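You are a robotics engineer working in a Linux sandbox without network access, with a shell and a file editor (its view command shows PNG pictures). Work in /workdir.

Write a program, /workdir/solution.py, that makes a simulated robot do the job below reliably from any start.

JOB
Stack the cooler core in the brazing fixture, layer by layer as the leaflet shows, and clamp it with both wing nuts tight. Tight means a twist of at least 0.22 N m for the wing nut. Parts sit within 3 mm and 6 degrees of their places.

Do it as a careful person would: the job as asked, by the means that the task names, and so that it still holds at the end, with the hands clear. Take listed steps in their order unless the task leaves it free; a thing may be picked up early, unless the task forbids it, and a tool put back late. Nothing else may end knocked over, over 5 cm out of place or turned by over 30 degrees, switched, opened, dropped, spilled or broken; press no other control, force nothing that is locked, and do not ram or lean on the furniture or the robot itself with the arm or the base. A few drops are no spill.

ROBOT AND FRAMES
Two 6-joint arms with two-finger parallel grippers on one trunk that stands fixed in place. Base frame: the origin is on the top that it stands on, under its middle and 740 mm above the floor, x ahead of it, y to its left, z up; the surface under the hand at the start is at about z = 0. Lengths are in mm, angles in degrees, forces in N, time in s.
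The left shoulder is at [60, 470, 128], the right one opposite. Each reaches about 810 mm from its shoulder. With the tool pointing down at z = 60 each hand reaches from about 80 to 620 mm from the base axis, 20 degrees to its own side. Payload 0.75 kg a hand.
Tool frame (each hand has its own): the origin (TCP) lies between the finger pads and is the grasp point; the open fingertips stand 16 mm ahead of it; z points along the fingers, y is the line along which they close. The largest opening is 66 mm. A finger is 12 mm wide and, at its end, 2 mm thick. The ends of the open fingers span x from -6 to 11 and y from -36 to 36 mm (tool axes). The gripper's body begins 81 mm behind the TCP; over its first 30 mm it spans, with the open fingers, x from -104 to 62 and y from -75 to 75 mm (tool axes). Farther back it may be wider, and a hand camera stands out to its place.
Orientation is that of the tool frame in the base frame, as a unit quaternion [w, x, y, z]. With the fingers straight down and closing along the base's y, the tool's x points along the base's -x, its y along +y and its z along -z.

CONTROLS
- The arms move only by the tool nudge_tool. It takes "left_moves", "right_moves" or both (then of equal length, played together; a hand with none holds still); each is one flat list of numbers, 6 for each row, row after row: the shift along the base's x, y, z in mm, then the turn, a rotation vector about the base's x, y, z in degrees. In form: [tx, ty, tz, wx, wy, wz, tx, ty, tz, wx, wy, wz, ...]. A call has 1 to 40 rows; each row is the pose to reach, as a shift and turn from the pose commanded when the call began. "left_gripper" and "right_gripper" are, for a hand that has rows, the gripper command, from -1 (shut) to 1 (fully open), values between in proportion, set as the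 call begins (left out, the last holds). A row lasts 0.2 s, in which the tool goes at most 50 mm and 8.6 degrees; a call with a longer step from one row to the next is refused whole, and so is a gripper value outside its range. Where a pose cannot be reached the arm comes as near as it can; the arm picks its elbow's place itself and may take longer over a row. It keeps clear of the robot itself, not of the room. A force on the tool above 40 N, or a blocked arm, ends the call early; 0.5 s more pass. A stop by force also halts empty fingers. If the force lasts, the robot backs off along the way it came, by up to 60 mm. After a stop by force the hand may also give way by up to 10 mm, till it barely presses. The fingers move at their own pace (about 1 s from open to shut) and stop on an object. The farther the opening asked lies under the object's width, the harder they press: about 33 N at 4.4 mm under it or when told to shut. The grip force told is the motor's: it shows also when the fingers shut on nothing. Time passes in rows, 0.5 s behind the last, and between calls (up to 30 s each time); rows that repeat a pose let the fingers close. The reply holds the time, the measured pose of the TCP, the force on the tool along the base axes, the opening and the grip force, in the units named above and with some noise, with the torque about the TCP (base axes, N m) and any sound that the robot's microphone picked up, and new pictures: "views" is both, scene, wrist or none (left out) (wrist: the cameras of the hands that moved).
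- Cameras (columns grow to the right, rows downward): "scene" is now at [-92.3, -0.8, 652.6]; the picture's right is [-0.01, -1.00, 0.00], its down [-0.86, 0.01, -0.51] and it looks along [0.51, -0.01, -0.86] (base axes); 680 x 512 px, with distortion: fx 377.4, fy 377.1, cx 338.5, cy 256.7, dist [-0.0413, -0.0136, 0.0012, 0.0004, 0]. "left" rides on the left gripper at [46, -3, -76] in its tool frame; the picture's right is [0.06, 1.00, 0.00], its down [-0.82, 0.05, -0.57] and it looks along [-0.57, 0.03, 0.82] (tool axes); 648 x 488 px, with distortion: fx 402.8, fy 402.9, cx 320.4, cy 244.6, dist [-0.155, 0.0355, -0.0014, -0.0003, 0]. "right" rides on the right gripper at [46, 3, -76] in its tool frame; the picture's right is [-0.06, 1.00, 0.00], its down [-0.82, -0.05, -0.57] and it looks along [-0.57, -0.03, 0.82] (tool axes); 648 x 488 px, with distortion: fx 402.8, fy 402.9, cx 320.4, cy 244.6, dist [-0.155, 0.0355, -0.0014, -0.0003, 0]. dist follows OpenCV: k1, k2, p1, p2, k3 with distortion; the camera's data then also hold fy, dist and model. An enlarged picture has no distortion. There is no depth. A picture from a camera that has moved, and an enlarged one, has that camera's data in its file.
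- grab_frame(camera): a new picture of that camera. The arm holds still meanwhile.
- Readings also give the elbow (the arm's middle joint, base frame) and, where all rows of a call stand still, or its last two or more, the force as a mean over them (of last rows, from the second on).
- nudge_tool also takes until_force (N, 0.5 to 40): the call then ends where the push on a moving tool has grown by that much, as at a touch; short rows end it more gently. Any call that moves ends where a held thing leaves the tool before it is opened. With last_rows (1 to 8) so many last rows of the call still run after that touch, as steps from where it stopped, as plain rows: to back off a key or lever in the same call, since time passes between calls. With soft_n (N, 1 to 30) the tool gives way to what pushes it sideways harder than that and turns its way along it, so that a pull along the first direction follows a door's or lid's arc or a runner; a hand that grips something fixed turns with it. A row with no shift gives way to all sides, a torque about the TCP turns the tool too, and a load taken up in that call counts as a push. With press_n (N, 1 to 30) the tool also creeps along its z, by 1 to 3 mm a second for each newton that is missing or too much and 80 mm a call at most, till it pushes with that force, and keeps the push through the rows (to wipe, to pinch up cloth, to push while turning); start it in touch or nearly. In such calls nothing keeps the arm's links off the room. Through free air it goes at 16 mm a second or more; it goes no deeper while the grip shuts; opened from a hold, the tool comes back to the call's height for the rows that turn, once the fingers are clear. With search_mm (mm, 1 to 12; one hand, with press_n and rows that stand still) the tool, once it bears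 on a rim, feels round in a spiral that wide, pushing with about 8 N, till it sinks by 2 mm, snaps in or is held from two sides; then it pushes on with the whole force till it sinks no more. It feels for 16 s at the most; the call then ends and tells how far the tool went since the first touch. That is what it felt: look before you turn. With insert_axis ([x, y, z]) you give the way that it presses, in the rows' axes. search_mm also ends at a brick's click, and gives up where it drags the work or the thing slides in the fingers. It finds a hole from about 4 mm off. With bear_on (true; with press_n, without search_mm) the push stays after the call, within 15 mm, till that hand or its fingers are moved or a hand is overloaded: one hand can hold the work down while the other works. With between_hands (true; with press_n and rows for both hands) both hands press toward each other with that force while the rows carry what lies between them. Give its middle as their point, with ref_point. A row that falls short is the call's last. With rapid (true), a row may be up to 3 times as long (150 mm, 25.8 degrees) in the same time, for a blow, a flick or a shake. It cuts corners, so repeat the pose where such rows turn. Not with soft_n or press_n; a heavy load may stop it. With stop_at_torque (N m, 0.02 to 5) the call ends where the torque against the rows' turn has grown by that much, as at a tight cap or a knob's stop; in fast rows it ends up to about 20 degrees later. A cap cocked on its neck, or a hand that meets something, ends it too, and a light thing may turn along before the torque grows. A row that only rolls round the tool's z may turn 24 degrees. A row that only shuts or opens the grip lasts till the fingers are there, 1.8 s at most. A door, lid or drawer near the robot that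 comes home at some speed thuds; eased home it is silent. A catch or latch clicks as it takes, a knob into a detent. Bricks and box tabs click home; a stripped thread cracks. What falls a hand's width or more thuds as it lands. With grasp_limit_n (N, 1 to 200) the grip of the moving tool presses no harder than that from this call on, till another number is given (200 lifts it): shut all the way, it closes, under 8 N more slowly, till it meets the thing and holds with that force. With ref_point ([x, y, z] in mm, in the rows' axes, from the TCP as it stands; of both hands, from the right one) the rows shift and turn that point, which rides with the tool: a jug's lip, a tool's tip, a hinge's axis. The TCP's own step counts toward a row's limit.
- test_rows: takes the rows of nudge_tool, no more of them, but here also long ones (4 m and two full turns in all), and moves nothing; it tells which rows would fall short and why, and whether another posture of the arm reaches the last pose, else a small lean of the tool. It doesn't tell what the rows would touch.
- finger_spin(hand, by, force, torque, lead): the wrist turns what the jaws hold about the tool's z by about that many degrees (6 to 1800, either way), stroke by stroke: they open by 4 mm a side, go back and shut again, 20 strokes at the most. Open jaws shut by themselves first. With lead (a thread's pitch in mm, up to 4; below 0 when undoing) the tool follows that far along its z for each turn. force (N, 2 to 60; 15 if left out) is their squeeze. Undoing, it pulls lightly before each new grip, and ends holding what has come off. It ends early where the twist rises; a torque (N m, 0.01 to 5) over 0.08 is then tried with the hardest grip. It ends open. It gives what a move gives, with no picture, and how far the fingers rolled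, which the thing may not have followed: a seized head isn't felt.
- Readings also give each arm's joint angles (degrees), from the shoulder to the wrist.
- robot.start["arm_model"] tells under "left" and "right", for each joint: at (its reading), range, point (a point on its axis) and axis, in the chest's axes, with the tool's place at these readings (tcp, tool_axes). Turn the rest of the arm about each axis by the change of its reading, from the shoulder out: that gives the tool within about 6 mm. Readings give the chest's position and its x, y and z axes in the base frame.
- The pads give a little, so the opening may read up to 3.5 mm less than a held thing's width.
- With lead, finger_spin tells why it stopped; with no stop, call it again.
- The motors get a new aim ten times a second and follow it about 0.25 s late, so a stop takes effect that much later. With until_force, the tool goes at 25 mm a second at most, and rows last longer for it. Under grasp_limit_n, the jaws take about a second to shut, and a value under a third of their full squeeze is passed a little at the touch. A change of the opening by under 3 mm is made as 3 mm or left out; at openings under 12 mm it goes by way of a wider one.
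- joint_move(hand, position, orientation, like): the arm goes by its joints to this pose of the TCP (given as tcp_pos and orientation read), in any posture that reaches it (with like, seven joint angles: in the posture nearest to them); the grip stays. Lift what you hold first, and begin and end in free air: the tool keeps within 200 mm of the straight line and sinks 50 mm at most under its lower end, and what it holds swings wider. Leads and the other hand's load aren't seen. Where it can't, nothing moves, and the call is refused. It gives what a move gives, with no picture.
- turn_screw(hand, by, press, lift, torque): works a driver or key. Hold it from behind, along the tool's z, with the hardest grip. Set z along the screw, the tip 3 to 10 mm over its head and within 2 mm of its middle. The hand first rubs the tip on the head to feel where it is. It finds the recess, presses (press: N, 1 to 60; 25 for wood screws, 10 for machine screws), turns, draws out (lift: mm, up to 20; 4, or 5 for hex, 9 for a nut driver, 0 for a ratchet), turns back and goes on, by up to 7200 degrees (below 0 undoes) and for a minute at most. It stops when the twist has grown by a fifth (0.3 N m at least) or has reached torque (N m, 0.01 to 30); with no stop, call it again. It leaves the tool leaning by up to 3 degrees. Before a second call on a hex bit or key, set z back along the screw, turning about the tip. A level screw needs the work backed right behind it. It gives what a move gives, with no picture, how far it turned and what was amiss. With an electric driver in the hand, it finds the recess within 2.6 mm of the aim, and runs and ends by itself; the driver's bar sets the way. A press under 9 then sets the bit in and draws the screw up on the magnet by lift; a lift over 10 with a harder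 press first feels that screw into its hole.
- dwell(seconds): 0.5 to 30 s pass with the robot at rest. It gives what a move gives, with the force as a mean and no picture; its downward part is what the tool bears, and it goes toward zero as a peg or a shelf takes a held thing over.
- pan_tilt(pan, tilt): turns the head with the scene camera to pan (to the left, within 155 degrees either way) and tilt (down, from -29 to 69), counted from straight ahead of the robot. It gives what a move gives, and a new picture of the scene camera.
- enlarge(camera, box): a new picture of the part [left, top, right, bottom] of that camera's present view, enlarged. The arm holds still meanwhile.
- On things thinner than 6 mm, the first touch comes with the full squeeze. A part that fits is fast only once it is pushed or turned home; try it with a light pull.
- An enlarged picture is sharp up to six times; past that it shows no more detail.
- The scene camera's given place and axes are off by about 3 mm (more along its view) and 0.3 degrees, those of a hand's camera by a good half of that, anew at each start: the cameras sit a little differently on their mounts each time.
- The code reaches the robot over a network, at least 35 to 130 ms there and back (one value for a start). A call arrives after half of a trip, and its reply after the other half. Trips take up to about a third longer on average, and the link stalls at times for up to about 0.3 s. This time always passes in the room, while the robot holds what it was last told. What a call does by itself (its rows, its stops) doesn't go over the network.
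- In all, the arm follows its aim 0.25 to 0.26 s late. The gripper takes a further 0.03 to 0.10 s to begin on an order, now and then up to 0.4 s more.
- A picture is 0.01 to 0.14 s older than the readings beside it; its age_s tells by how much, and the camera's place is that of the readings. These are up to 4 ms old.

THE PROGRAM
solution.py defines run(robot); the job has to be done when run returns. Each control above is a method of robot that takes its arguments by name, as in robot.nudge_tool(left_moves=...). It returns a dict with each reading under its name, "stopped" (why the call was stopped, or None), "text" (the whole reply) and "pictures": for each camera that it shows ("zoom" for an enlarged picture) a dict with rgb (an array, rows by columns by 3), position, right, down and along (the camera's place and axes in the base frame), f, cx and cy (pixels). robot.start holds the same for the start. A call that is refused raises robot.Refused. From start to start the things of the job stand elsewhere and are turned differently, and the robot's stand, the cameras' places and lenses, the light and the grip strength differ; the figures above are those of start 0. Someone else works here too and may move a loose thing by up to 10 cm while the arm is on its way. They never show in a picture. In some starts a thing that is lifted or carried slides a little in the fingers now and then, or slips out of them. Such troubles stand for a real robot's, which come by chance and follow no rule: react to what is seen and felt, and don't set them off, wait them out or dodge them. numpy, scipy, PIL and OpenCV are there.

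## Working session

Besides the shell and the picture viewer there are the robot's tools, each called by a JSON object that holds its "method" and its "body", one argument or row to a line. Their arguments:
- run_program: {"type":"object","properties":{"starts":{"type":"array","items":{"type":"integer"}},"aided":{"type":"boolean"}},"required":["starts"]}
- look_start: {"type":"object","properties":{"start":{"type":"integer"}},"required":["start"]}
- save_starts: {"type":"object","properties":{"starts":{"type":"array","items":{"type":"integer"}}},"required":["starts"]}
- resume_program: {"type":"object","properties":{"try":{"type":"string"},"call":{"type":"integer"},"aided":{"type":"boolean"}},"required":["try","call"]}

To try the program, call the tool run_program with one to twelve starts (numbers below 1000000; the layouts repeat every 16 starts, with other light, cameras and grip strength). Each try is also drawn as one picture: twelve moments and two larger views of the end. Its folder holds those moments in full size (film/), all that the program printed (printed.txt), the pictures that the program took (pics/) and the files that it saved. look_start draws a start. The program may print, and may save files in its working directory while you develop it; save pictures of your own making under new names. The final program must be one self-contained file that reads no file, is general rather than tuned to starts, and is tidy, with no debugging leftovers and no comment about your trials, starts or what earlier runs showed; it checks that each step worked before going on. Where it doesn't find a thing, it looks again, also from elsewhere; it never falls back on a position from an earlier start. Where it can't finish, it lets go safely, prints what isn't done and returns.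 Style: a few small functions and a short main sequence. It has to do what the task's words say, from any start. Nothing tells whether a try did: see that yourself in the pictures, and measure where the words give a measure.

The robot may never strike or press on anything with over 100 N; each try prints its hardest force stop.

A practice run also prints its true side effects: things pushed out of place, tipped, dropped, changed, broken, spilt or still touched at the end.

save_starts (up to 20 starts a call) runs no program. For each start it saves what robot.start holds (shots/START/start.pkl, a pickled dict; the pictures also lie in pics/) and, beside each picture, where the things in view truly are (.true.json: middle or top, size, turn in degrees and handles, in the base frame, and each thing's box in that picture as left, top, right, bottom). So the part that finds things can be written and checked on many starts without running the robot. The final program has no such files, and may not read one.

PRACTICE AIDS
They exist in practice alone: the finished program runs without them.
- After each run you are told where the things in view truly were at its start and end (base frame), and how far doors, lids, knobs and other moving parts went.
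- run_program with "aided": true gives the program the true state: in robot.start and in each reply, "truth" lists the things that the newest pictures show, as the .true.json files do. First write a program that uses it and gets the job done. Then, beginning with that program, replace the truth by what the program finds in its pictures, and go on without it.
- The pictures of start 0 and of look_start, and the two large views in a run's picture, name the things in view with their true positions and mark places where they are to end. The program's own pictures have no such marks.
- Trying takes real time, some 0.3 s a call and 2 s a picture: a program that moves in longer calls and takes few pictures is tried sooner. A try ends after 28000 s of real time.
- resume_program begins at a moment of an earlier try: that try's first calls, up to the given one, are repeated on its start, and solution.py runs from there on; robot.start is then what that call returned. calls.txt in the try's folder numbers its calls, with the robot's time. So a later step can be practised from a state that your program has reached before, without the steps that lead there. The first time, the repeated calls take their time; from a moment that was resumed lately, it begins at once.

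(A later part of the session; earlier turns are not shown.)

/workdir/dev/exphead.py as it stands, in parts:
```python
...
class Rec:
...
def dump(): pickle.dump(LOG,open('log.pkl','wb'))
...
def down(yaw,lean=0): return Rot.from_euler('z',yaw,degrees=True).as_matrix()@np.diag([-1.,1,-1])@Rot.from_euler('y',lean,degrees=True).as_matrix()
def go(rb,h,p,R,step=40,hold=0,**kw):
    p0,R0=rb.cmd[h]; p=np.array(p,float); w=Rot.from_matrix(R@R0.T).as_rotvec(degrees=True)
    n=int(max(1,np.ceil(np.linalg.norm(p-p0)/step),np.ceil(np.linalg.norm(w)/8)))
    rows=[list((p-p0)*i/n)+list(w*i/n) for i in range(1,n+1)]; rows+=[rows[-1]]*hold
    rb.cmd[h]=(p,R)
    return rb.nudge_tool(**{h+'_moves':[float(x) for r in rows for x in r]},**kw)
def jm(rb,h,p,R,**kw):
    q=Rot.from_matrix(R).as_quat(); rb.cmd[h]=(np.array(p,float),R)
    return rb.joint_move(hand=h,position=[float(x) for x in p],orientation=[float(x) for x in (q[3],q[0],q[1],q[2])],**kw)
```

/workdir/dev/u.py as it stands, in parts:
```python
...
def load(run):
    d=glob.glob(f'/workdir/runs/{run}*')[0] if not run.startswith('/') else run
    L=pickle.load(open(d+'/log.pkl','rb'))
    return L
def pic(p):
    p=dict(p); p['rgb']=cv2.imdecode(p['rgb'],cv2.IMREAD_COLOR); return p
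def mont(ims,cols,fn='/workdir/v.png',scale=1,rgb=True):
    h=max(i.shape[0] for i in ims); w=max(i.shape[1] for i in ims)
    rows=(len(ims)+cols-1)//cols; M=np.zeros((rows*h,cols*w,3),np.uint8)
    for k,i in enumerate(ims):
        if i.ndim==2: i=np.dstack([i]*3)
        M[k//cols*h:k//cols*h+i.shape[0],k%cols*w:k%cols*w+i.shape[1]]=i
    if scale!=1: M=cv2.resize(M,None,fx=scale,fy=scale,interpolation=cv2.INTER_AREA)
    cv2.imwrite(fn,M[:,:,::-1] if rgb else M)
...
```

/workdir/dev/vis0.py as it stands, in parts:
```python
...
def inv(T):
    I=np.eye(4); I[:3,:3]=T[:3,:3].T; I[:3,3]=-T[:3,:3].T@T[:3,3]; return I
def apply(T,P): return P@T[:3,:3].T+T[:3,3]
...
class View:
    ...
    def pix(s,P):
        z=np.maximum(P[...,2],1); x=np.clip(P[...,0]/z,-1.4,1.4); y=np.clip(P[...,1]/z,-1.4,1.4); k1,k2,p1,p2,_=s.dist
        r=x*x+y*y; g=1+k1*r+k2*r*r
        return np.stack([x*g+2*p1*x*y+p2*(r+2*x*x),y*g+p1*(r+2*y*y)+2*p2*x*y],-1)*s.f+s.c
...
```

{"method": "run_program", "body": {
  "starts": [8,9,10,11,12,13,14,15],
  "aided": true
}}

```text
start 8: the program ran to its end; ended at 6 s after 9 calls; force stops 0; side effects: none; picture: runs/005_start8/film.png
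truly, at the start (base frame, mm): thick side plate middle [487.0, -229.0, 15.0], turned -92.0 degrees; short bar middle [482.0, -388.0, 5.0], turned -148.0 degrees; short bar middle [434.0, -110.0, 5.0], turned 81.0 degrees; wide fin middle [315.0, 281.0, 5.0], turned -73.0 degrees; thin parting sheet middle [402.0, -226.0, 13.0], turned -92.0 degrees; long bar middle [556.0, 219.0, 5.0], turned 117.0 degrees; long bar middle [457.0, 337.0, 5.0], turned 82.0 degrees; narrow fin middle [407.0, 281.0, 5.0], turned -91.0 degrees; thin parting sheet middle [317.0, -224.0, 13.0], turned -92.0 degrees; short bar middle [441.0, 161.0, 5.0], turned -134.0 degrees; short bar middle [272.0, 179.0, 5.0], turned -108.0 degrees; wide fin middle [184.0, 280.0, 5.0], turned 83.0 degrees; thick side plate middle [232.0, -221.0, 15.0], turned -92.0 degrees; graphite block middle [380.0, 39.0, 5.0], turned -104.0 degrees; pressure bar middle [549.0, -18.0, 5.0], turned -122.0 degrees; wing nut middle [224.0, -364.0, 10.0], turned -129.0 degrees
truly, at the end (base frame, mm): thick side plate middle [487.0, -229.0, 15.0], turned -92.0 degrees; short bar middle [482.0, -388.0, 5.0], turned -148.0 degrees; short bar middle [434.0, -110.0, 5.0], turned 81.0 degrees; wide fin middle [315.0, 281.0, 5.0], turned -73.0 degrees; thin parting sheet middle [402.0, -226.0, 13.0], turned -92.0 degrees; long bar middle [556.0, 219.0, 5.0], turned 117.0 degrees; long bar middle [457.0, 337.0, 5.0], turned 82.0 degrees; narrow fin middle [407.0, 281.0, 5.0], turned -91.0 degrees; thin parting sheet middle [317.0, -224.0, 13.0], turned -92.0 degrees; short bar middle [441.0, 161.0, 5.0], turned -134.0 degrees; short bar middle [272.0, 179.0, 5.0], turned -108.0 degrees; wide fin middle [184.0, 280.0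, 5.0], turned 83.0 degrees; thick side plate middle [232.0, -221.0, 15.0], turned -92.0 degrees; graphite block middle [380.0, 39.0, 5.0], turned -104.0 degrees; pressure bar middle [549.0, -18.0, 5.0], turned -122.0 degrees; wing nut middle [224.0, -364.0, 10.0], turned -129.0 degrees

start 9: the program ran to its end; ended at 6 s after 9 calls; force stops 0; side effects: none; picture: runs/005_start9/film.png
truly, at the start (base frame, mm): thick side plate middle [502.0, -165.0, 15.0], turned -90.0 degrees; short bar middle [370.0, -323.0, 5.0], turned -151.0 degrees; short bar middle [112.0, -254.0, 5.0], turned 74.0 degrees; wide fin middle [294.0, 353.0, 5.0], turned -100.0 degrees; thin parting sheet middle [417.0, -165.0, 13.0], turned -90.0 degrees; long bar middle [531.0, 308.0, 5.0], turned 85.0 degrees; long bar middle [411.0, 198.0, 5.0], turned 179.0 degrees; narrow fin middle [407.0, 337.0, 5.0], turned -80.0 degrees; thin parting sheet middle [332.0, -165.0, 13.0], turned -90.0 degrees; short bar middle [396.0, -53.0, 5.0], turned 151.0 degrees; short bar middle [141.0, 202.0, 5.0], turned -82.0 degrees; wide fin middle [66.0, 301.0, 5.0], turned -68.0 degrees; thick side plate middle [247.0, -165.0, 15.0], turned -90.0 degrees; graphite block middle [406.0, 91.0, 5.0], turned -98.0 degrees; pressure bar middle [540.0, 60.0, 5.0], turned 72.0 degrees; wing nut middle [305.0, -392.0, 10.0], turned -2.0 degrees
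truly, at the end (base frame, mm): thick side plate middle [502.0, -165.0, 15.0], turned -90.0 degrees; short bar middle [370.0, -323.0, 5.0], turned -151.0 degrees; short bar middle [112.0, -254.0, 5.0], turned 74.0 degrees; wide fin middle [294.0, 353.0, 5.0], turned -100.0 degrees; thin parting sheet middle [417.0, -165.0, 13.0], turned -90.0 degrees; long bar middle [531.0, 308.0, 5.0], turned 85.0 degrees; long bar middle [411.0, 198.0, 5.0], turned 179.0 degrees; narrow fin middle [407.0, 337.0, 5.0], turned -80.0 degrees; thin parting sheet middle [332.0, -165.0, 13.0], turned -90.0 degrees; short bar middle [396.0, -53.0, 5.0], turned 151.0 degrees; short bar middle [141.0, 202.0, 5.0], turned -82.0 degrees; wide fin middle [66.0, 301.0, 5.0], turned -68.0 degrees; thick side plate middle [247.0, -165.0, 15.0], turned -90.0 degrees; graphite block middle [406.0, 91.0, 5.0], turned -98.0 degrees; pressure bar middle [540.0, 60.0, 5.0], turned 72.0 degrees; wing nut middle [305.0, -392.0, 10.0], turned -2.0 degrees

start 10: the program ran to its end; ended at 7 s after 9 calls; force stops 0; side effects: none; picture: runs/005_start10/film.png
truly, at the start (base frame, mm): thick side plate middle [391.0, -152.0, 15.0], turned -92.0 degrees; short bar middle [155.0, -358.0, 5.0], turned 15.0 degrees; short bar middle [399.0, -284.0, 5.0], turned -165.0 degrees; wide fin middle [316.0, 278.0, 5.0], turned -104.0 degrees; thin parting sheet middle [306.0, -149.0, 13.0], turned -92.0 degrees; long bar middle [541.0, 395.0, 5.0], turned -69.0 degrees; long bar middle [457.0, 334.0, 5.0], turned -99.0 degrees; narrow fin middle [400.0, 299.0, 5.0], turned -87.0 degrees; thin parting sheet middle [221.0, -145.0, 13.0], turned -92.0 degrees; short bar middle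 [122.0, 61.0, 5.0], turned -168.0 degrees; short bar middle [335.0, 51.0, 5.0], turned 172.0 degrees; wide fin middle [116.0, 239.0, 5.0], turned 90.0 degrees; thick side plate middle [136.0, -142.0, 15.0], turned -92.0 degrees; graphite block middle [468.0, 72.0, 5.0], turned -98.0 degrees; pressure bar middle [573.0, 118.0, 5.0], turned -107.0 degrees; wing nut middle [474.0, -243.0, 10.0], turned 26.0 degrees
truly, at the end (base frame, mm): thick side plate middle [391.0, -152.0, 15.0], turned -92.0 degrees; short bar middle [155.0, -358.0, 5.0], turned 15.0 degrees; short bar middle [399.0, -284.0, 5.0], turned -165.0 degrees; wide fin middle [316.0, 278.0, 5.0], turned -104.0 degrees; thin parting sheet middle [306.0, -149.0, 13.0], turned -92.0 degrees; long bar middle [541.0, 395.0, 5.0], turned -69.0 degrees; long bar middle [457.0, 334.0, 5.0], turned -99.0 degrees; narrow fin middle [400.0, 299.0, 5.0], turned -87.0 degrees; thin parting sheet middle [221.0, -145.0, 13.0], turned -92.0 degrees; short bar middle [122.0, 61.0, 5.0], turned -168.0 degrees; short bar middle [335.0, 51.0, 5.0], turned 172.0 degrees; wide fin middle [116.0, 239.0, 5.0], turned 90.0 degrees; thick side plate middle [136.0, -142.0, 15.0], turned -92.0 degrees; graphite block middle [468.0, 72.0, 5.0], turned -98.0 degrees; pressure bar middle [573.0, 118.0, 5.0], turned -107.0 degrees; wing nut middle [474.0, -243.0, 10.0], turned 26.0 degrees

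start 11: the program ran to its end; ended at 7 s after 9 calls; force stops 0; side effects: none; picture: runs/005_start11/film.png
truly, at the start (base frame, mm): thick side plate middle [354.0, -220.0, 15.0], turned -86.0 degrees; short bar middle [359.0, -371.0, 5.0], turned 180.0 degrees; short bar middle [559.0, -326.0, 5.0], turned -86.0 degrees; wide fin middle [285.0, 252.0, 5.0], turned -87.0 degrees; thin parting sheet middle [269.0, -225.0, 13.0], turned -86.0 degrees; long bar middle [562.0, 333.0, 5.0], turned 157.0 degrees; long bar middle [538.0, 132.0, 5.0], turned 113.0 degrees; narrow fin middle [374.0, 231.0, 5.0], turned -94.0 degrees; thin parting sheet middle [184.0, -231.0, 13.0], turned -86.0 degrees; short bar middle [200.0, 191.0, 5.0], turned 147.0 degrees; short bar middle [300.0, -7.0, 5.0], turned 144.0 degrees; wide fin middle [56.0, 289.0, 5.0], turned 174.0 degrees; thick side plate middle [99.0, -237.0, 15.0], turned -86.0 degrees; graphite block middle [373.0, 20.0, 5.0], turned -90.0 degrees; pressure bar middle [444.0, 94.0, 5.0], turned -83.0 degrees; wing nut middle [193.0, -382.0, 10.0], turned 163.0 degrees
truly, at the end (base frame, mm): thick side plate middle [354.0, -220.0, 15.0], turned -86.0 degrees; short bar middle [359.0, -371.0, 5.0], turned 180.0 degrees; short bar middle [559.0, -326.0, 5.0], turned -86.0 degrees; wide fin middle [285.0, 252.0, 5.0], turned -87.0 degrees; thin parting sheet middle [269.0, -225.0, 13.0], turned -86.0 degrees; long bar middle [562.0, 333.0, 5.0], turned 157.0 degrees; long bar middle [538.0, 132.0, 5.0], turned 113.0 degrees; narrow fin middle [374.0, 231.0, 5.0], turned -94.0 degrees; thin parting sheet middle [184.0, -231.0, 13.0], turned -86.0 degrees; short bar middle [200.0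, 191.0, 5.0], turned 147.0 degrees; short bar middle [300.0, -7.0, 5.0], turned 144.0 degrees; wide fin middle [56.0, 289.0, 5.0], turned 174.0 degrees; thick side plate middle [99.0, -237.0, 15.0], turned -86.0 degrees; graphite block middle [373.0, 20.0, 5.0], turned -90.0 degrees; pressure bar middle [444.0, 94.0, 5.0], turned -83.0 degrees; wing nut middle [193.0, -382.0, 10.0], turned 163.0 degrees

start 12: the program ran to its end; ended at 6 s after 9 calls; force stops 0; side effects: none; picture: runs/005_start12/film.png
truly, at the start (base frame, mm): thick side plate middle [491.0, -172.0, 15.0], turned -91.0 degrees; short bar middle [175.0, -158.0, 5.0], turned -7.0 degrees; short bar middle [126.0, 37.0, 5.0], turned 29.0 degrees; wide fin middle [318.0, 317.0, 5.0], turned 86.0 degrees; thin parting sheet middle [406.0, -170.0, 13.0], turned -91.0 degrees; long bar middle [509.0, 402.0, 5.0], turned 130.0 degrees; long bar middle [450.0, 218.0, 5.0], turned -85.0 degrees; narrow fin middle [397.0, 250.0, 5.0], turned -89.0 degrees; thin parting sheet middle [321.0, -168.0, 13.0], turned -91.0 degrees; short bar middle [570.0, 261.0, 5.0], turned -158.0 degrees; short bar middle [538.0, 133.0, 5.0], turned -120.0 degrees; wide fin middle [135.0, 275.0, 5.0], turned 80.0 degrees; thick side plate middle [236.0, -165.0, 15.0], turned -91.0 degrees; graphite block middle [463.0, 28.0, 5.0], turned 89.0 degrees; pressure bar middle [586.0, -17.0, 5.0], turned 102.0 degrees; wing nut middle [320.0, -303.0, 10.0], turned 37.0 degrees
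truly, at the end (base frame, mm): thick side plate middle [491.0, -172.0, 15.0], turned -91.0 degrees; short bar middle [175.0, -158.0, 5.0], turned -7.0 degrees; short bar middle [126.0, 37.0, 5.0], turned 29.0 degrees; wide fin middle [318.0, 317.0, 5.0], turned 86.0 degrees; thin parting sheet middle [406.0, -170.0, 13.0], turned -91.0 degrees; long bar middle [509.0, 402.0, 5.0], turned 130.0 degrees; long bar middle [450.0, 218.0, 5.0], turned -85.0 degrees; narrow fin middle [397.0, 250.0, 5.0], turned -89.0 degrees; thin parting sheet middle [321.0, -168.0, 13.0], turned -91.0 degrees; short bar middle [570.0, 261.0, 5.0], turned -158.0 degrees; short bar middle [538.0, 133.0, 5.0], turned -120.0 degrees; wide fin middle [135.0, 275.0, 5.0], turned 80.0 degrees; thick side plate middle [236.0, -165.0, 15.0], turned -91.0 degrees; graphite block middle [463.0, 28.0, 5.0], turned 89.0 degrees; pressure bar middle [586.0, -17.0, 5.0], turned 102.0 degrees; wing nut middle [320.0, -303.0, 10.0], turned 37.0 degrees

start 13: the program ran to its end; ended at 6 s after 9 calls; force stops 0; side effects: none; picture: runs/005_start13/film.png
truly, at the start (base frame, mm): thick side plate middle [491.0, -207.0, 15.0], turned -84.0 degrees; short bar middle [556.0, -165.0, 5.0], turned -180.0 degrees; short bar middle [47.0, -151.0, 5.0], turned 20.0 degrees; wide fin middle [351.0, 287.0, 5.0], turned -80.0 degrees; thin parting sheet middle [406.0, -217.0, 13.0], turned -84.0 degrees; long bar middle [501.0, -38.0, 5.0], turned 42.0 degrees; long bar middle [163.0, 214.0, 5.0], turned 0.0 degrees; narrow fin middle [458.0, 313.0, 5.0], turned 89.0 degrees; thin parting sheet middle [322.0, -226.0, 13.0], turned -84.0 degrees; short bar middle [183.0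, 115.0, 5.0], turned 9.0 degrees; short bar middle [220.0, 261.0, 5.0], turned 103.0 degrees; wide fin middle [150.0, 351.0, 5.0], turned 4.0 degrees; thick side plate middle [237.0, -236.0, 15.0], turned -84.0 degrees; graphite block middle [375.0, -15.0, 5.0], turned -85.0 degrees; pressure bar middle [434.0, 174.0, 5.0], turned 177.0 degrees; wing nut middle [374.0, -386.0, 10.0], turned -146.0 degrees
truly, at the end (base frame, mm): thick side plate middle [491.0, -207.0, 15.0], turned -84.0 degrees; short bar middle [556.0, -165.0, 5.0], turned -180.0 degrees; short bar middle [47.0, -151.0, 5.0], turned 20.0 degrees; wide fin middle [351.0, 287.0, 5.0], turned -80.0 degrees; thin parting sheet middle [406.0, -217.0, 13.0], turned -84.0 degrees; long bar middle [501.0, -38.0, 5.0], turned 42.0 degrees; long bar middle [163.0, 214.0, 5.0], turned 0.0 degrees; narrow fin middle [458.0, 313.0, 5.0], turned 89.0 degrees; thin parting sheet middle [322.0, -226.0, 13.0], turned -84.0 degrees; short bar middle [183.0, 115.0, 5.0], turned 9.0 degrees; short bar middle [220.0, 261.0, 5.0], turned 103.0 degrees; wide fin middle [150.0, 351.0, 5.0], turned 4.0 degrees; thick side plate middle [237.0, -236.0, 15.0], turned -84.0 degrees; graphite block middle [375.0, -15.0, 5.0], turned -85.0 degrees; pressure bar middle [434.0, 174.0, 5.0], turned 177.0 degrees; wing nut middle [374.0, -386.0, 10.0], turned -146.0 degrees

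start 14: the program ran to its end; ended at 7 s after 9 calls; force stops 0; side effects: none; picture: runs/005_start14/film.png
truly, at the start (base frame, mm): thick side plate middle [396.0, -228.0, 15.0], turned -93.0 degrees; short bar middle [328.0, -391.0, 5.0], turned -34.0 degrees; short bar middle [483.0, -202.0, 5.0], turned 57.0 degrees; wide fin middle [332.0, 305.0, 5.0], turned -90.0 degrees; thin parting sheet middle [311.0, -223.0, 13.0], turned -93.0 degrees; long bar middle [573.0, 386.0, 5.0], turned -137.0 degrees; long bar middle [547.0, 96.0, 5.0], turned 101.0 degrees; narrow fin middle [415.0, 333.0, 5.0], turned -78.0 degrees; thin parting sheet middle [226.0, -219.0, 13.0], turned -93.0 degrees; short bar middle [352.0, 175.0, 5.0], turned -111.0 degrees; short bar middle [431.0, 143.0, 5.0], turned -81.0 degrees; wide fin middle [197.0, 330.0, 5.0], turned -2.0 degrees; thick side plate middle [141.0, -214.0, 15.0], turned -93.0 degrees; graphite block middle [388.0, 31.0, 5.0], turned 89.0 degrees; pressure bar middle [494.0, 82.0, 5.0], turned -88.0 degrees; wing nut middle [467.0, -306.0, 10.0], turned -64.0 degrees
truly, at the end (base frame, mm): thick side plate middle [396.0, -228.0, 15.0], turned -93.0 degrees; short bar middle [328.0, -391.0, 5.0], turned -34.0 degrees; short bar middle [483.0, -202.0, 5.0], turned 57.0 degrees; wide fin middle [332.0, 305.0, 5.0], turned -90.0 degrees; thin parting sheet middle [311.0, -223.0, 13.0], turned -93.0 degrees; long bar middle [573.0, 386.0, 5.0], turned -137.0 degrees; long bar middle [547.0, 96.0, 5.0], turned 101.0 degrees; narrow fin middle [415.0, 333.0, 5.0], turned -78.0 degrees; thin parting sheet middle [226.0, -219.0, 13.0], turned -93.0 degrees; short bar middle [352.0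, 175.0, 5.0], turned -111.0 degrees; short bar middle [431.0, 143.0, 5.0], turned -81.0 degrees; wide fin middle [197.0, 330.0, 5.0], turned -2.0 degrees; thick side plate middle [141.0, -214.0, 15.0], turned -93.0 degrees; graphite block middle [388.0, 31.0, 5.0], turned 89.0 degrees; pressure bar middle [494.0, 82.0, 5.0], turned -88.0 degrees; wing nut middle [467.0, -306.0, 10.0], turned -64.0 degrees

start 15: the program ran to its end; ended at 6 s after 9 calls; force stops 0; side effects: none; picture: runs/005_start15/film.png
truly, at the start (base frame, mm): thick side plate middle [519.0, -190.0, 15.0], turned -94.0 degrees; short bar middle [361.0, -51.0, 5.0], turned 115.0 degrees; short bar middle [281.0, -290.0, 5.0], turned 108.0 degrees; wide fin middle [315.0, 344.0, 5.0], turned -82.0 degrees; thin parting sheet middle [434.0, -184.0, 13.0], turned -94.0 degrees; long bar middle [571.0, 311.0, 5.0], turned -79.0 degrees; long bar middle [505.0, 340.0, 5.0], turned 83.0 degrees; narrow fin middle [415.0, 262.0, 5.0], turned -88.0 degrees; thin parting sheet middle [349.0, -179.0, 13.0], turned -94.0 degrees; short bar middle [502.0, -13.0, 5.0], turned -110.0 degrees; short bar middle [429.0, -60.0, 5.0], turned 58.0 degrees; wide fin middle [128.0, 288.0, 5.0], turned 70.0 degrees; thick side plate middle [264.0, -173.0, 15.0], turned -94.0 degrees; graphite block middle [423.0, 62.0, 5.0], turned -91.0 degrees; pressure bar middle [587.0, 100.0, 5.0], turned -96.0 degrees; wing nut middle [479.0, -307.0, 10.0], turned 94.0 degrees
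truly, at the end (base frame, mm): thick side plate middle [519.0, -190.0, 15.0], turned -94.0 degrees; short bar middle [361.0, -51.0, 5.0], turned 115.0 degrees; short bar middle [281.0, -290.0, 5.0], turned 108.0 degrees; wide fin middle [315.0, 344.0, 5.0], turned -82.0 degrees; thin parting sheet middle [434.0, -184.0, 13.0], turned -94.0 degrees; long bar middle [571.0, 311.0, 5.0], turned -79.0 degrees; long bar middle [505.0, 340.0, 5.0], turned 83.0 degrees; narrow fin middle [415.0, 262.0, 5.0], turned -88.0 degrees; thin parting sheet middle [349.0, -179.0, 13.0], turned -94.0 degrees; short bar middle [502.0, -13.0, 5.0], turned -110.0 degrees; short bar middle [429.0, -60.0, 5.0], turned 58.0 degrees; wide fin middle [128.0, 288.0, 5.0], turned 70.0 degrees; thick side plate middle [264.0, -173.0, 15.0], turned -94.0 degrees; graphite block middle [423.0, 62.0, 5.0], turned -91.0 degrees; pressure bar middle [587.0, 100.0, 5.0], turned -96.0 degrees; wing nut middle [479.0, -307.0, 10.0], turned 94.0 degrees
```

```bash
cd /workdir; cat dev/exphead.py > solution.py; cat >> solution.py <<'E'
def run(robot):
    rb=Rec(robot)
    try:
        jm(rb,'left',[230,520,260],down(0)); jm(rb,'right',[230,-520,260],down(0))
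        for a in (0,-90): pass
        jm(rb,'left',[250,200,300],down(-90))
        for g in (1,.6,.2,-.2,-.6,-1):
            rb.nudge_tool(left_moves=[0]*18,left_gripper=g); r=rb.grab_frame(camera='left'); print(g,rb.nudge_tool(left_moves=[0]*6)['left_finger_gap'])
        rb.nudge_tool(left_moves=[0]*30,left_gripper=1)
        # the gripper seen from the head
        for yaw in (-90,-180):
            jm(rb,'left',[330,100,420],down(yaw))
            r=rb.pan_tilt(pan=13,tilt=18); rb.enlarge(camera='scene',box=[190,120,490,380])
        jm(rb,'left',[330,250,200],down(-90))
        rb.pan_tilt(pan=0,tilt=58)
        for p,yaw in (((321,330,60),-93),((321,270,60),87),((321,310,60),-3),((423,330,60),-109),((423,344,60),-19),((420,360,60),71),((490,100,60),-80)):
            jm(rb,'left',[p[0],p[1],120],down(yaw)); go(rb,'left',p,down(yaw)); rb.grab_frame(camera='left'); go(rb,'left',[p[0],p[1],140],down(yaw))
        jm(rb,'left',[230,520,260],down(0))
        for yaw in (-43,47,0):
            jm(rb,'right',[387,-440,120],down(yaw)); go(rb,'right',[387,-440,60],down(yaw)); rb.grab_frame(camera='right'); rb.enlarge(camera='right',box=[200,0,440,180]); go(rb,'right',[387,-440,140],down(yaw))
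        go(rb,'right',[300,-400,140],down(-43)); go(rb,'right',[330,-385,60],down(-43)); rb.grab_frame(camera='right'); rb.enlarge(camera='right',box=[220,220,420,370])
    finally: dump()
E
```

```text
(no output)
```

{"method": "run_program", "body": {
  "starts": [0],
  "aided": true
}}

```text
start 0: the program crashed; ended at 24 s after 23 calls; force stops 0; side effects: none; picture: runs/006_start0/film.png
truly, at the start (base frame, mm): thick side plate middle [502.0, -165.0, 15.0], turned -90.0 degrees; short bar middle [570.0, -140.0, 5.0], turned 46.0 degrees; short bar middle [128.0, -176.0, 5.0], turned -37.0 degrees; wide fin middle [321.0, 310.0, 5.0], turned -93.0 degrees; thin parting sheet middle [417.0, -165.0, 13.0], turned -90.0 degrees; long bar middle [513.0, 241.0, 5.0], turned -87.0 degrees; long bar middle [474.0, 468.0, 5.0], turned 2.0 degrees; narrow fin middle [423.0, 344.0, 5.0], turned -109.0 degrees; thin parting sheet middle [332.0, -165.0, 13.0], turned -90.0 degrees; short bar middle [260.0, 240.0, 5.0], turned 16.0 degrees; short bar middle [414.0, 182.0, 5.0], turned -53.0 degrees; wide fin middle [119.0, 282.0, 5.0], turned -96.0 degrees; thick side plate middle [247.0, -165.0, 15.0], turned -90.0 degrees; graphite block middle [404.0, 48.0, 5.0], turned -90.0 degrees; pressure bar middle [499.0, 44.0, 5.0], turned -80.0 degrees; wing nut middle [387.0, -440.0, 10.0], turned 47.0 degrees
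truly, at the end (base frame, mm): thick side plate middle [502.0, -165.0, 15.0], turned -90.0 degrees; short bar middle [570.0, -140.0, 5.0], turned 46.0 degrees; short bar middle [128.0, -176.0, 5.0], turned -37.0 degrees; wide fin middle [321.0, 310.0, 5.0], turned -93.0 degrees; thin parting sheet middle [417.0, -165.0, 13.0], turned -90.0 degrees; long bar middle [513.0, 241.0, 5.0], turned -87.0 degrees; long bar middle [474.0, 468.0, 5.0], turned 2.0 degrees; narrow fin middle [423.0, 344.0, 5.0], turned -109.0 degrees; thin parting sheet middle [332.0, -165.0, 13.0], turned -90.0 degrees; short bar middle [260.0, 240.0, 5.0], turned 16.0 degrees; short bar middle [414.0, 182.0, 5.0], turned -53.0 degrees; wide fin middle [119.0, 282.0, 5.0], turned -96.0 degrees; thick side plate middle [247.0, -165.0, 15.0], turned -90.0 degrees; graphite block middle [404.0, 48.0, 5.0], turned -90.0 degrees; pressure bar middle [499.0, 44.0, 5.0], turned -80.0 degrees; wing nut middle [387.0, -440.0, 10.0], turned 47.0 degrees
1 66.0
0.6 53.1
0.2 39.9
-0.2 26.1
-0.6 12.9
-1 0.0
Traceback (most recent call last):
  File "solution.py", line 38, in run
    jm(rb,'left',[330,100,420],down(yaw))
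    ~~^^^^^^^^^^^^^^^^^^^^^^^^^^^^^^^^^^^
  File "solution.py", line 26, in jm
    return rb.joint_move(hand=h,position=[float(x) for x in p],orientation=[float(x) for x in (q[3],q[0],q[1],q[2])],**kw)
           ~~~~~~~~~~~~~^^^^^^^^^^^^^^^^^^^^^^^^^^^^^^^^^^^^^^^^^^^^^^^^^^^^^^^^^^^^^^^^^^^^^^^^^^^^^^^^^^^^^^^^^^^^^^^^^^
  File "solution.py", line 8, in f
    r=getattr(s.r,n)(**k); LOG.append((n,k,strip(r),{h:(c[0].copy(),c[1].copy()) for h,c in s.cmd.items()})); s.last=r; return r
Refused: it found no way there; nothing moved
```

```bash
cd /workdir; sed -i "s/\[330,100,420\]/[230,200,270]/; s/pan=13,tilt=18/pan=31,tilt=40/; s/box=\[190,120,490,380\]/box=[170,110,510,390]/" solution.py
```

```text
(no output)
```

{"method": "run_program", "body": {
  "starts": [0],
  "aided": true
}}

```text
start 0: the program ran to its end; ended at 84 s after 78 calls; force stops 0; side effects: none; picture: runs/007_start0/film.png
truly, at the start (base frame, mm): thick side plate middle [502.0, -165.0, 15.0], turned -90.0 degrees; short bar middle [570.0, -140.0, 5.0], turned 46.0 degrees; short bar middle [128.0, -176.0, 5.0], turned -37.0 degrees; wide fin middle [321.0, 310.0, 5.0], turned -93.0 degrees; thin parting sheet middle [417.0, -165.0, 13.0], turned -90.0 degrees; long bar middle [513.0, 241.0, 5.0], turned -87.0 degrees; long bar middle [474.0, 468.0, 5.0], turned 2.0 degrees; narrow fin middle [423.0, 344.0, 5.0], turned -109.0 degrees; thin parting sheet middle [332.0, -165.0, 13.0], turned -90.0 degrees; short bar middle [260.0, 240.0, 5.0], turned 16.0 degrees; short bar middle [414.0, 182.0, 5.0], turned -53.0 degrees; wide fin middle [119.0, 282.0, 5.0], turned -96.0 degrees; thick side plate middle [247.0, -165.0, 15.0], turned -90.0 degrees; graphite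 block middle [404.0, 48.0, 5.0], turned -90.0 degrees; pressure bar middle [499.0, 44.0, 5.0], turned -80.0 degrees; wing nut middle [387.0, -440.0, 10.0], turned 47.0 degrees
truly, at the end (base frame, mm): thick side plate middle [502.0, -165.0, 15.0], turned -90.0 degrees; short bar middle [570.0, -140.0, 5.0], turned 46.0 degrees; short bar middle [128.0, -176.0, 5.0], turned -37.0 degrees; wide fin middle [321.0, 310.0, 5.0], turned -93.0 degrees; thin parting sheet middle [417.0, -165.0, 13.0], turned -90.0 degrees; long bar middle [513.0, 241.0, 5.0], turned -87.0 degrees; long bar middle [474.0, 468.0, 5.0], turned 2.0 degrees; narrow fin middle [423.0, 344.0, 5.0], turned -109.0 degrees; thin parting sheet middle [332.0, -165.0, 13.0], turned -90.0 degrees; short bar middle [260.0, 240.0, 5.0], turned 16.0 degrees; short bar middle [414.0, 182.0, 5.0], turned -53.0 degrees; wide fin middle [119.0, 282.0, 5.0], turned -96.0 degrees; thick side plate middle [247.0, -165.0, 15.0], turned -90.0 degrees; graphite block middle [404.0, 48.0, 5.0], turned -90.0 degrees; pressure bar middle [572.0, 7.0, 5.0], turned -86.0 degrees; wing nut middle [387.0, -440.0, 10.0], turned 47.0 degrees
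1 66.0
0.6 53.1
0.2 39.9
-0.2 26.1
-0.6 12.9
-1 0.0
```

```bash
cd /workdir/dev; python3 - <<'E'
from u import *
L=load('007')
g=[pic(p)['rgb'] for n,k,r,c in L for cn,p in r.get('pictures',{}).items() if n=='grab_frame']
z=[pic(p)['rgb'] for n,k,r,c in L for cn,p in r.get('pictures',{}).items() if n=='enlarge']
gam=lambda a:(255*(a/255.)**.55).astype(np.uint8)
mont([gam(g[1]),gam(g[3]),gam(g[4]),gam(g[5]),gam(z[0]),gam(z[1])],2)
mont([g[i] for i in (6,7,8,9,10,12)],2,'../v2.png')
mont(z[2:6],2,'../v3.png',0.8)
E
```

```text
(no output)
```

View /workdir/v.png

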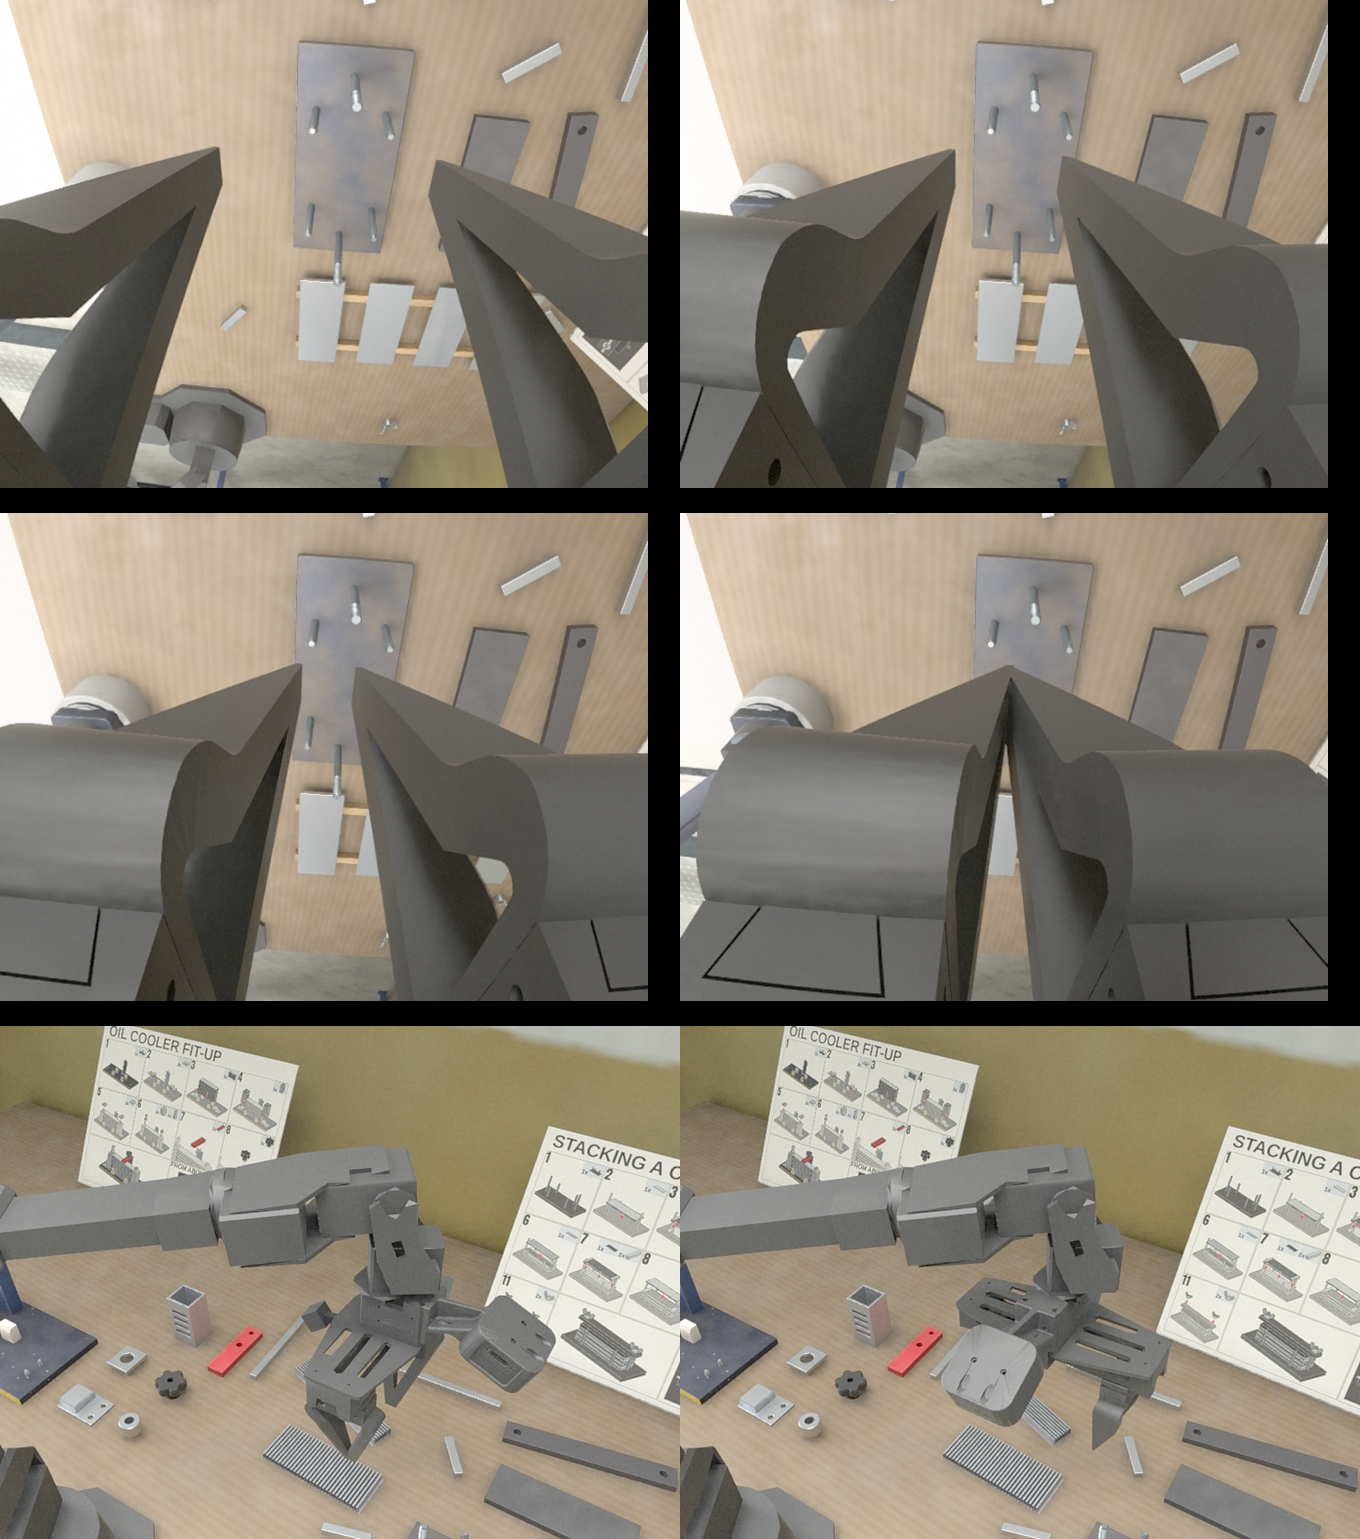

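View /workdir/v2.png

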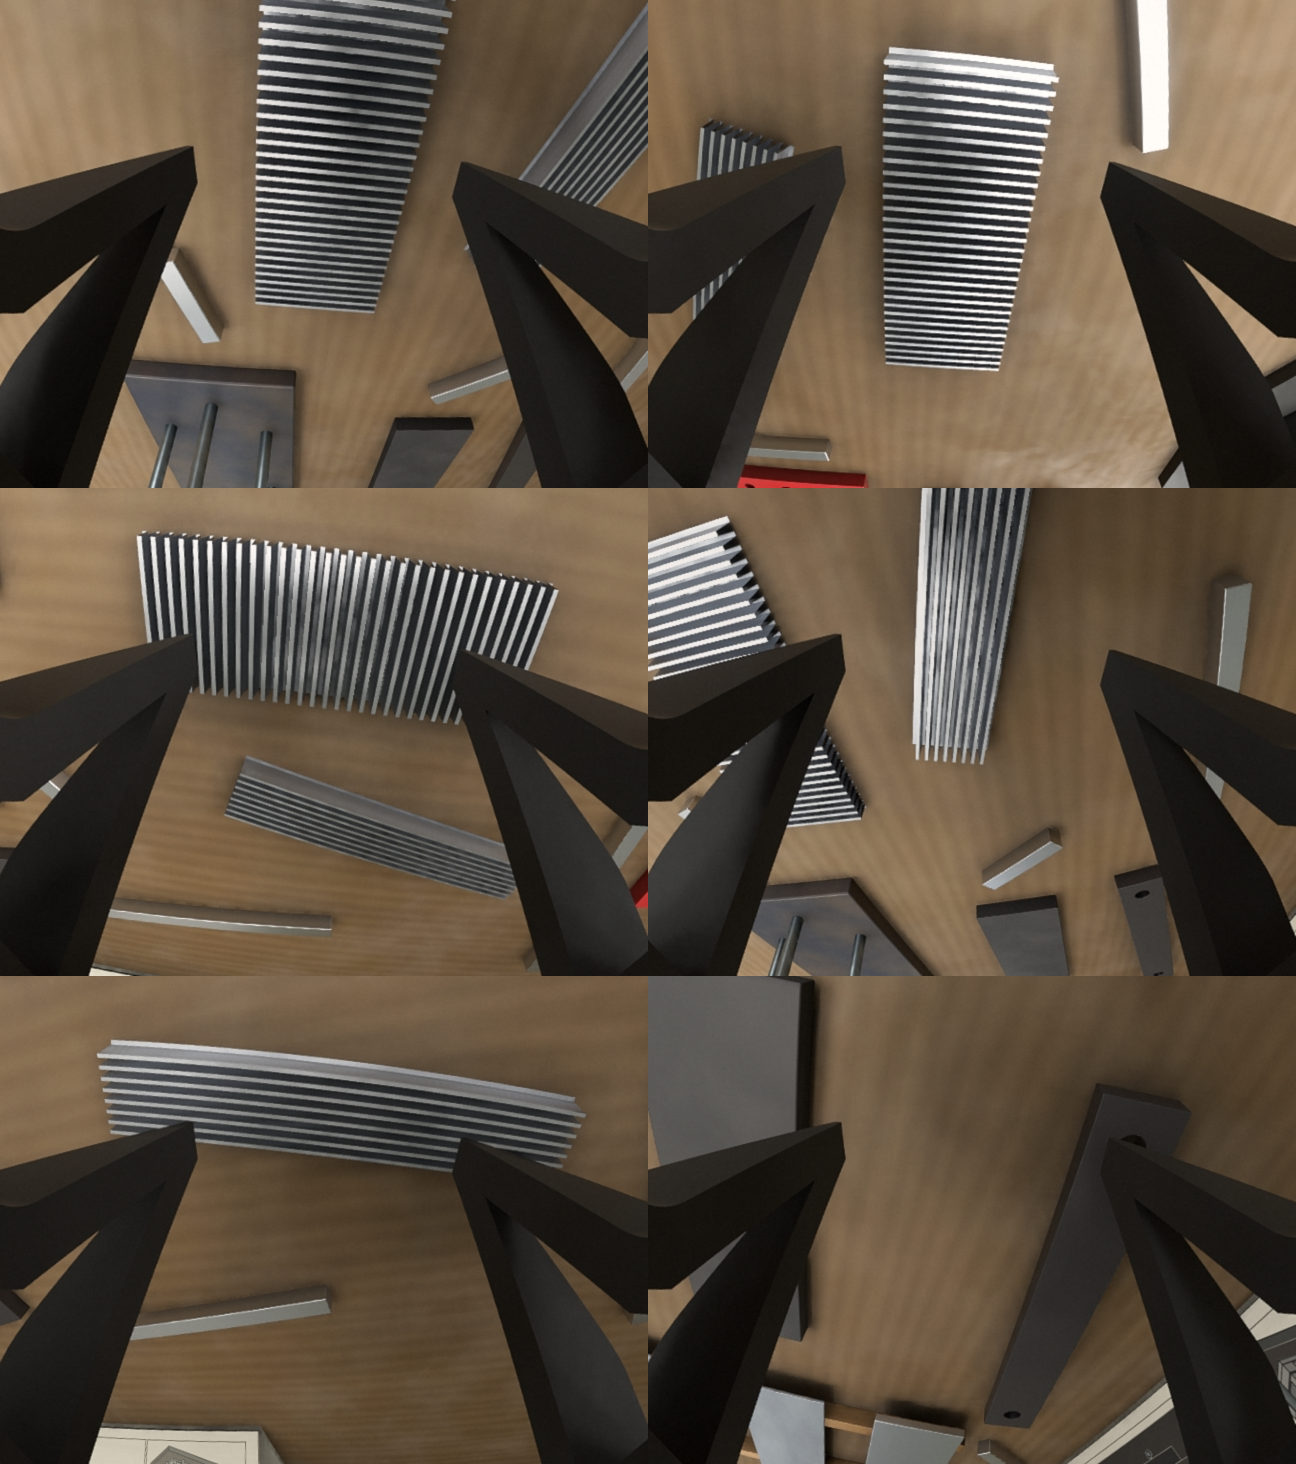

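View /workdir/v3.png

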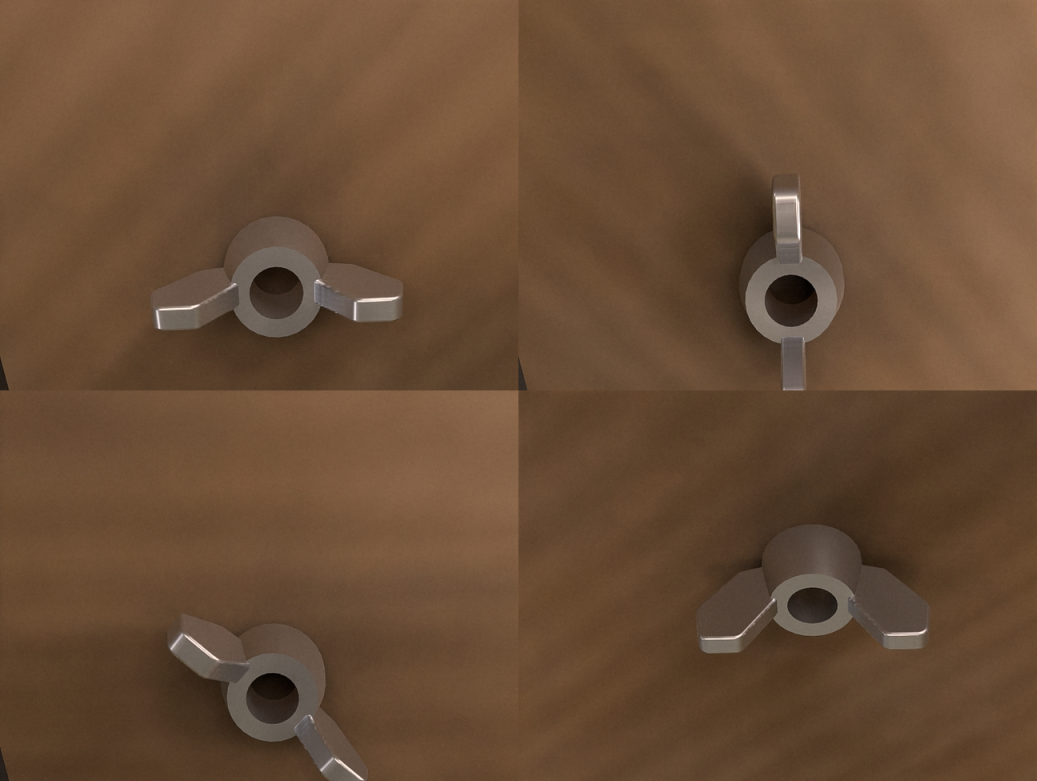

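```bash
cd /workdir/dev
cat > e7.py <<'E'
from u import *
from vis0 import *
def tiles(i):
    L=load('00%d_start%d/'%(4 if i<8 else 5,i))
    return [View(pic(r['pictures']['zoom'])) for n,k,r,c in L if n=='enlarge'],[r['truth'] for n,k,r,c in L if n=='pan_tilt'][0],[View(pic(r['pictures']['scene'])) for n,k,r,c in L if n=='pan_tilt'][0]
if __name__=='__main__':
  ims=[]
  for i in (2,4,9,13):
    V,tr,S=tiles(i)
    X,Y=np.meshgrid(np.arange(720,0,-1.5),np.arange(640,-540,-1.5),indexing='ij'); P=np.stack([X,Y,0*X+5],-1)
    M=np.zeros(X.shape+(3,),np.float32); B=np.full(X.shape,-1e9)
    for v in V:
        uv=v.pix(apply(inv(v.T),P)).astype(np.float32); m=np.minimum(np.minimum(uv[...,0],v.w-1-uv[...,0]),np.minimum(uv[...,1],v.h-1-uv[...,1]))
        k=(m>B)&(m>0); M[k]=cv2.remap(v.soft,uv[...,0],uv[...,1],1)[k]; B=np.maximum(B,m)
    s=(M[...,0]-M[...,2])/(M.sum(2)+30)
    ims+=[M.astype(np.uint8),np.clip(s*600+60,0,255).astype(np.uint8)]
  mont(ims,2,scale=.85)
E
python3 e7.py
```

```text
Traceback (most recent call last):
  File "/workdir/dev/e7.py", line 9, in <module>
    V,tr,S=tiles(i)
           ~~~~~^^^
  File "/workdir/dev/e7.py", line 4, in tiles
    L=load('00%d_start%d/'%(4 if i<8 else 5,i))
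  File "/workdir/dev/u.py", line 6, in load
    L=pickle.load(open(d+'/log.pkl','rb'))
                  ~~~~^^^^^^^^^^^^^^^^^^^
FileNotFoundError: [Errno 2] No such file or directory: '/workdir/runs/004_start2/film/log.pkl'
```

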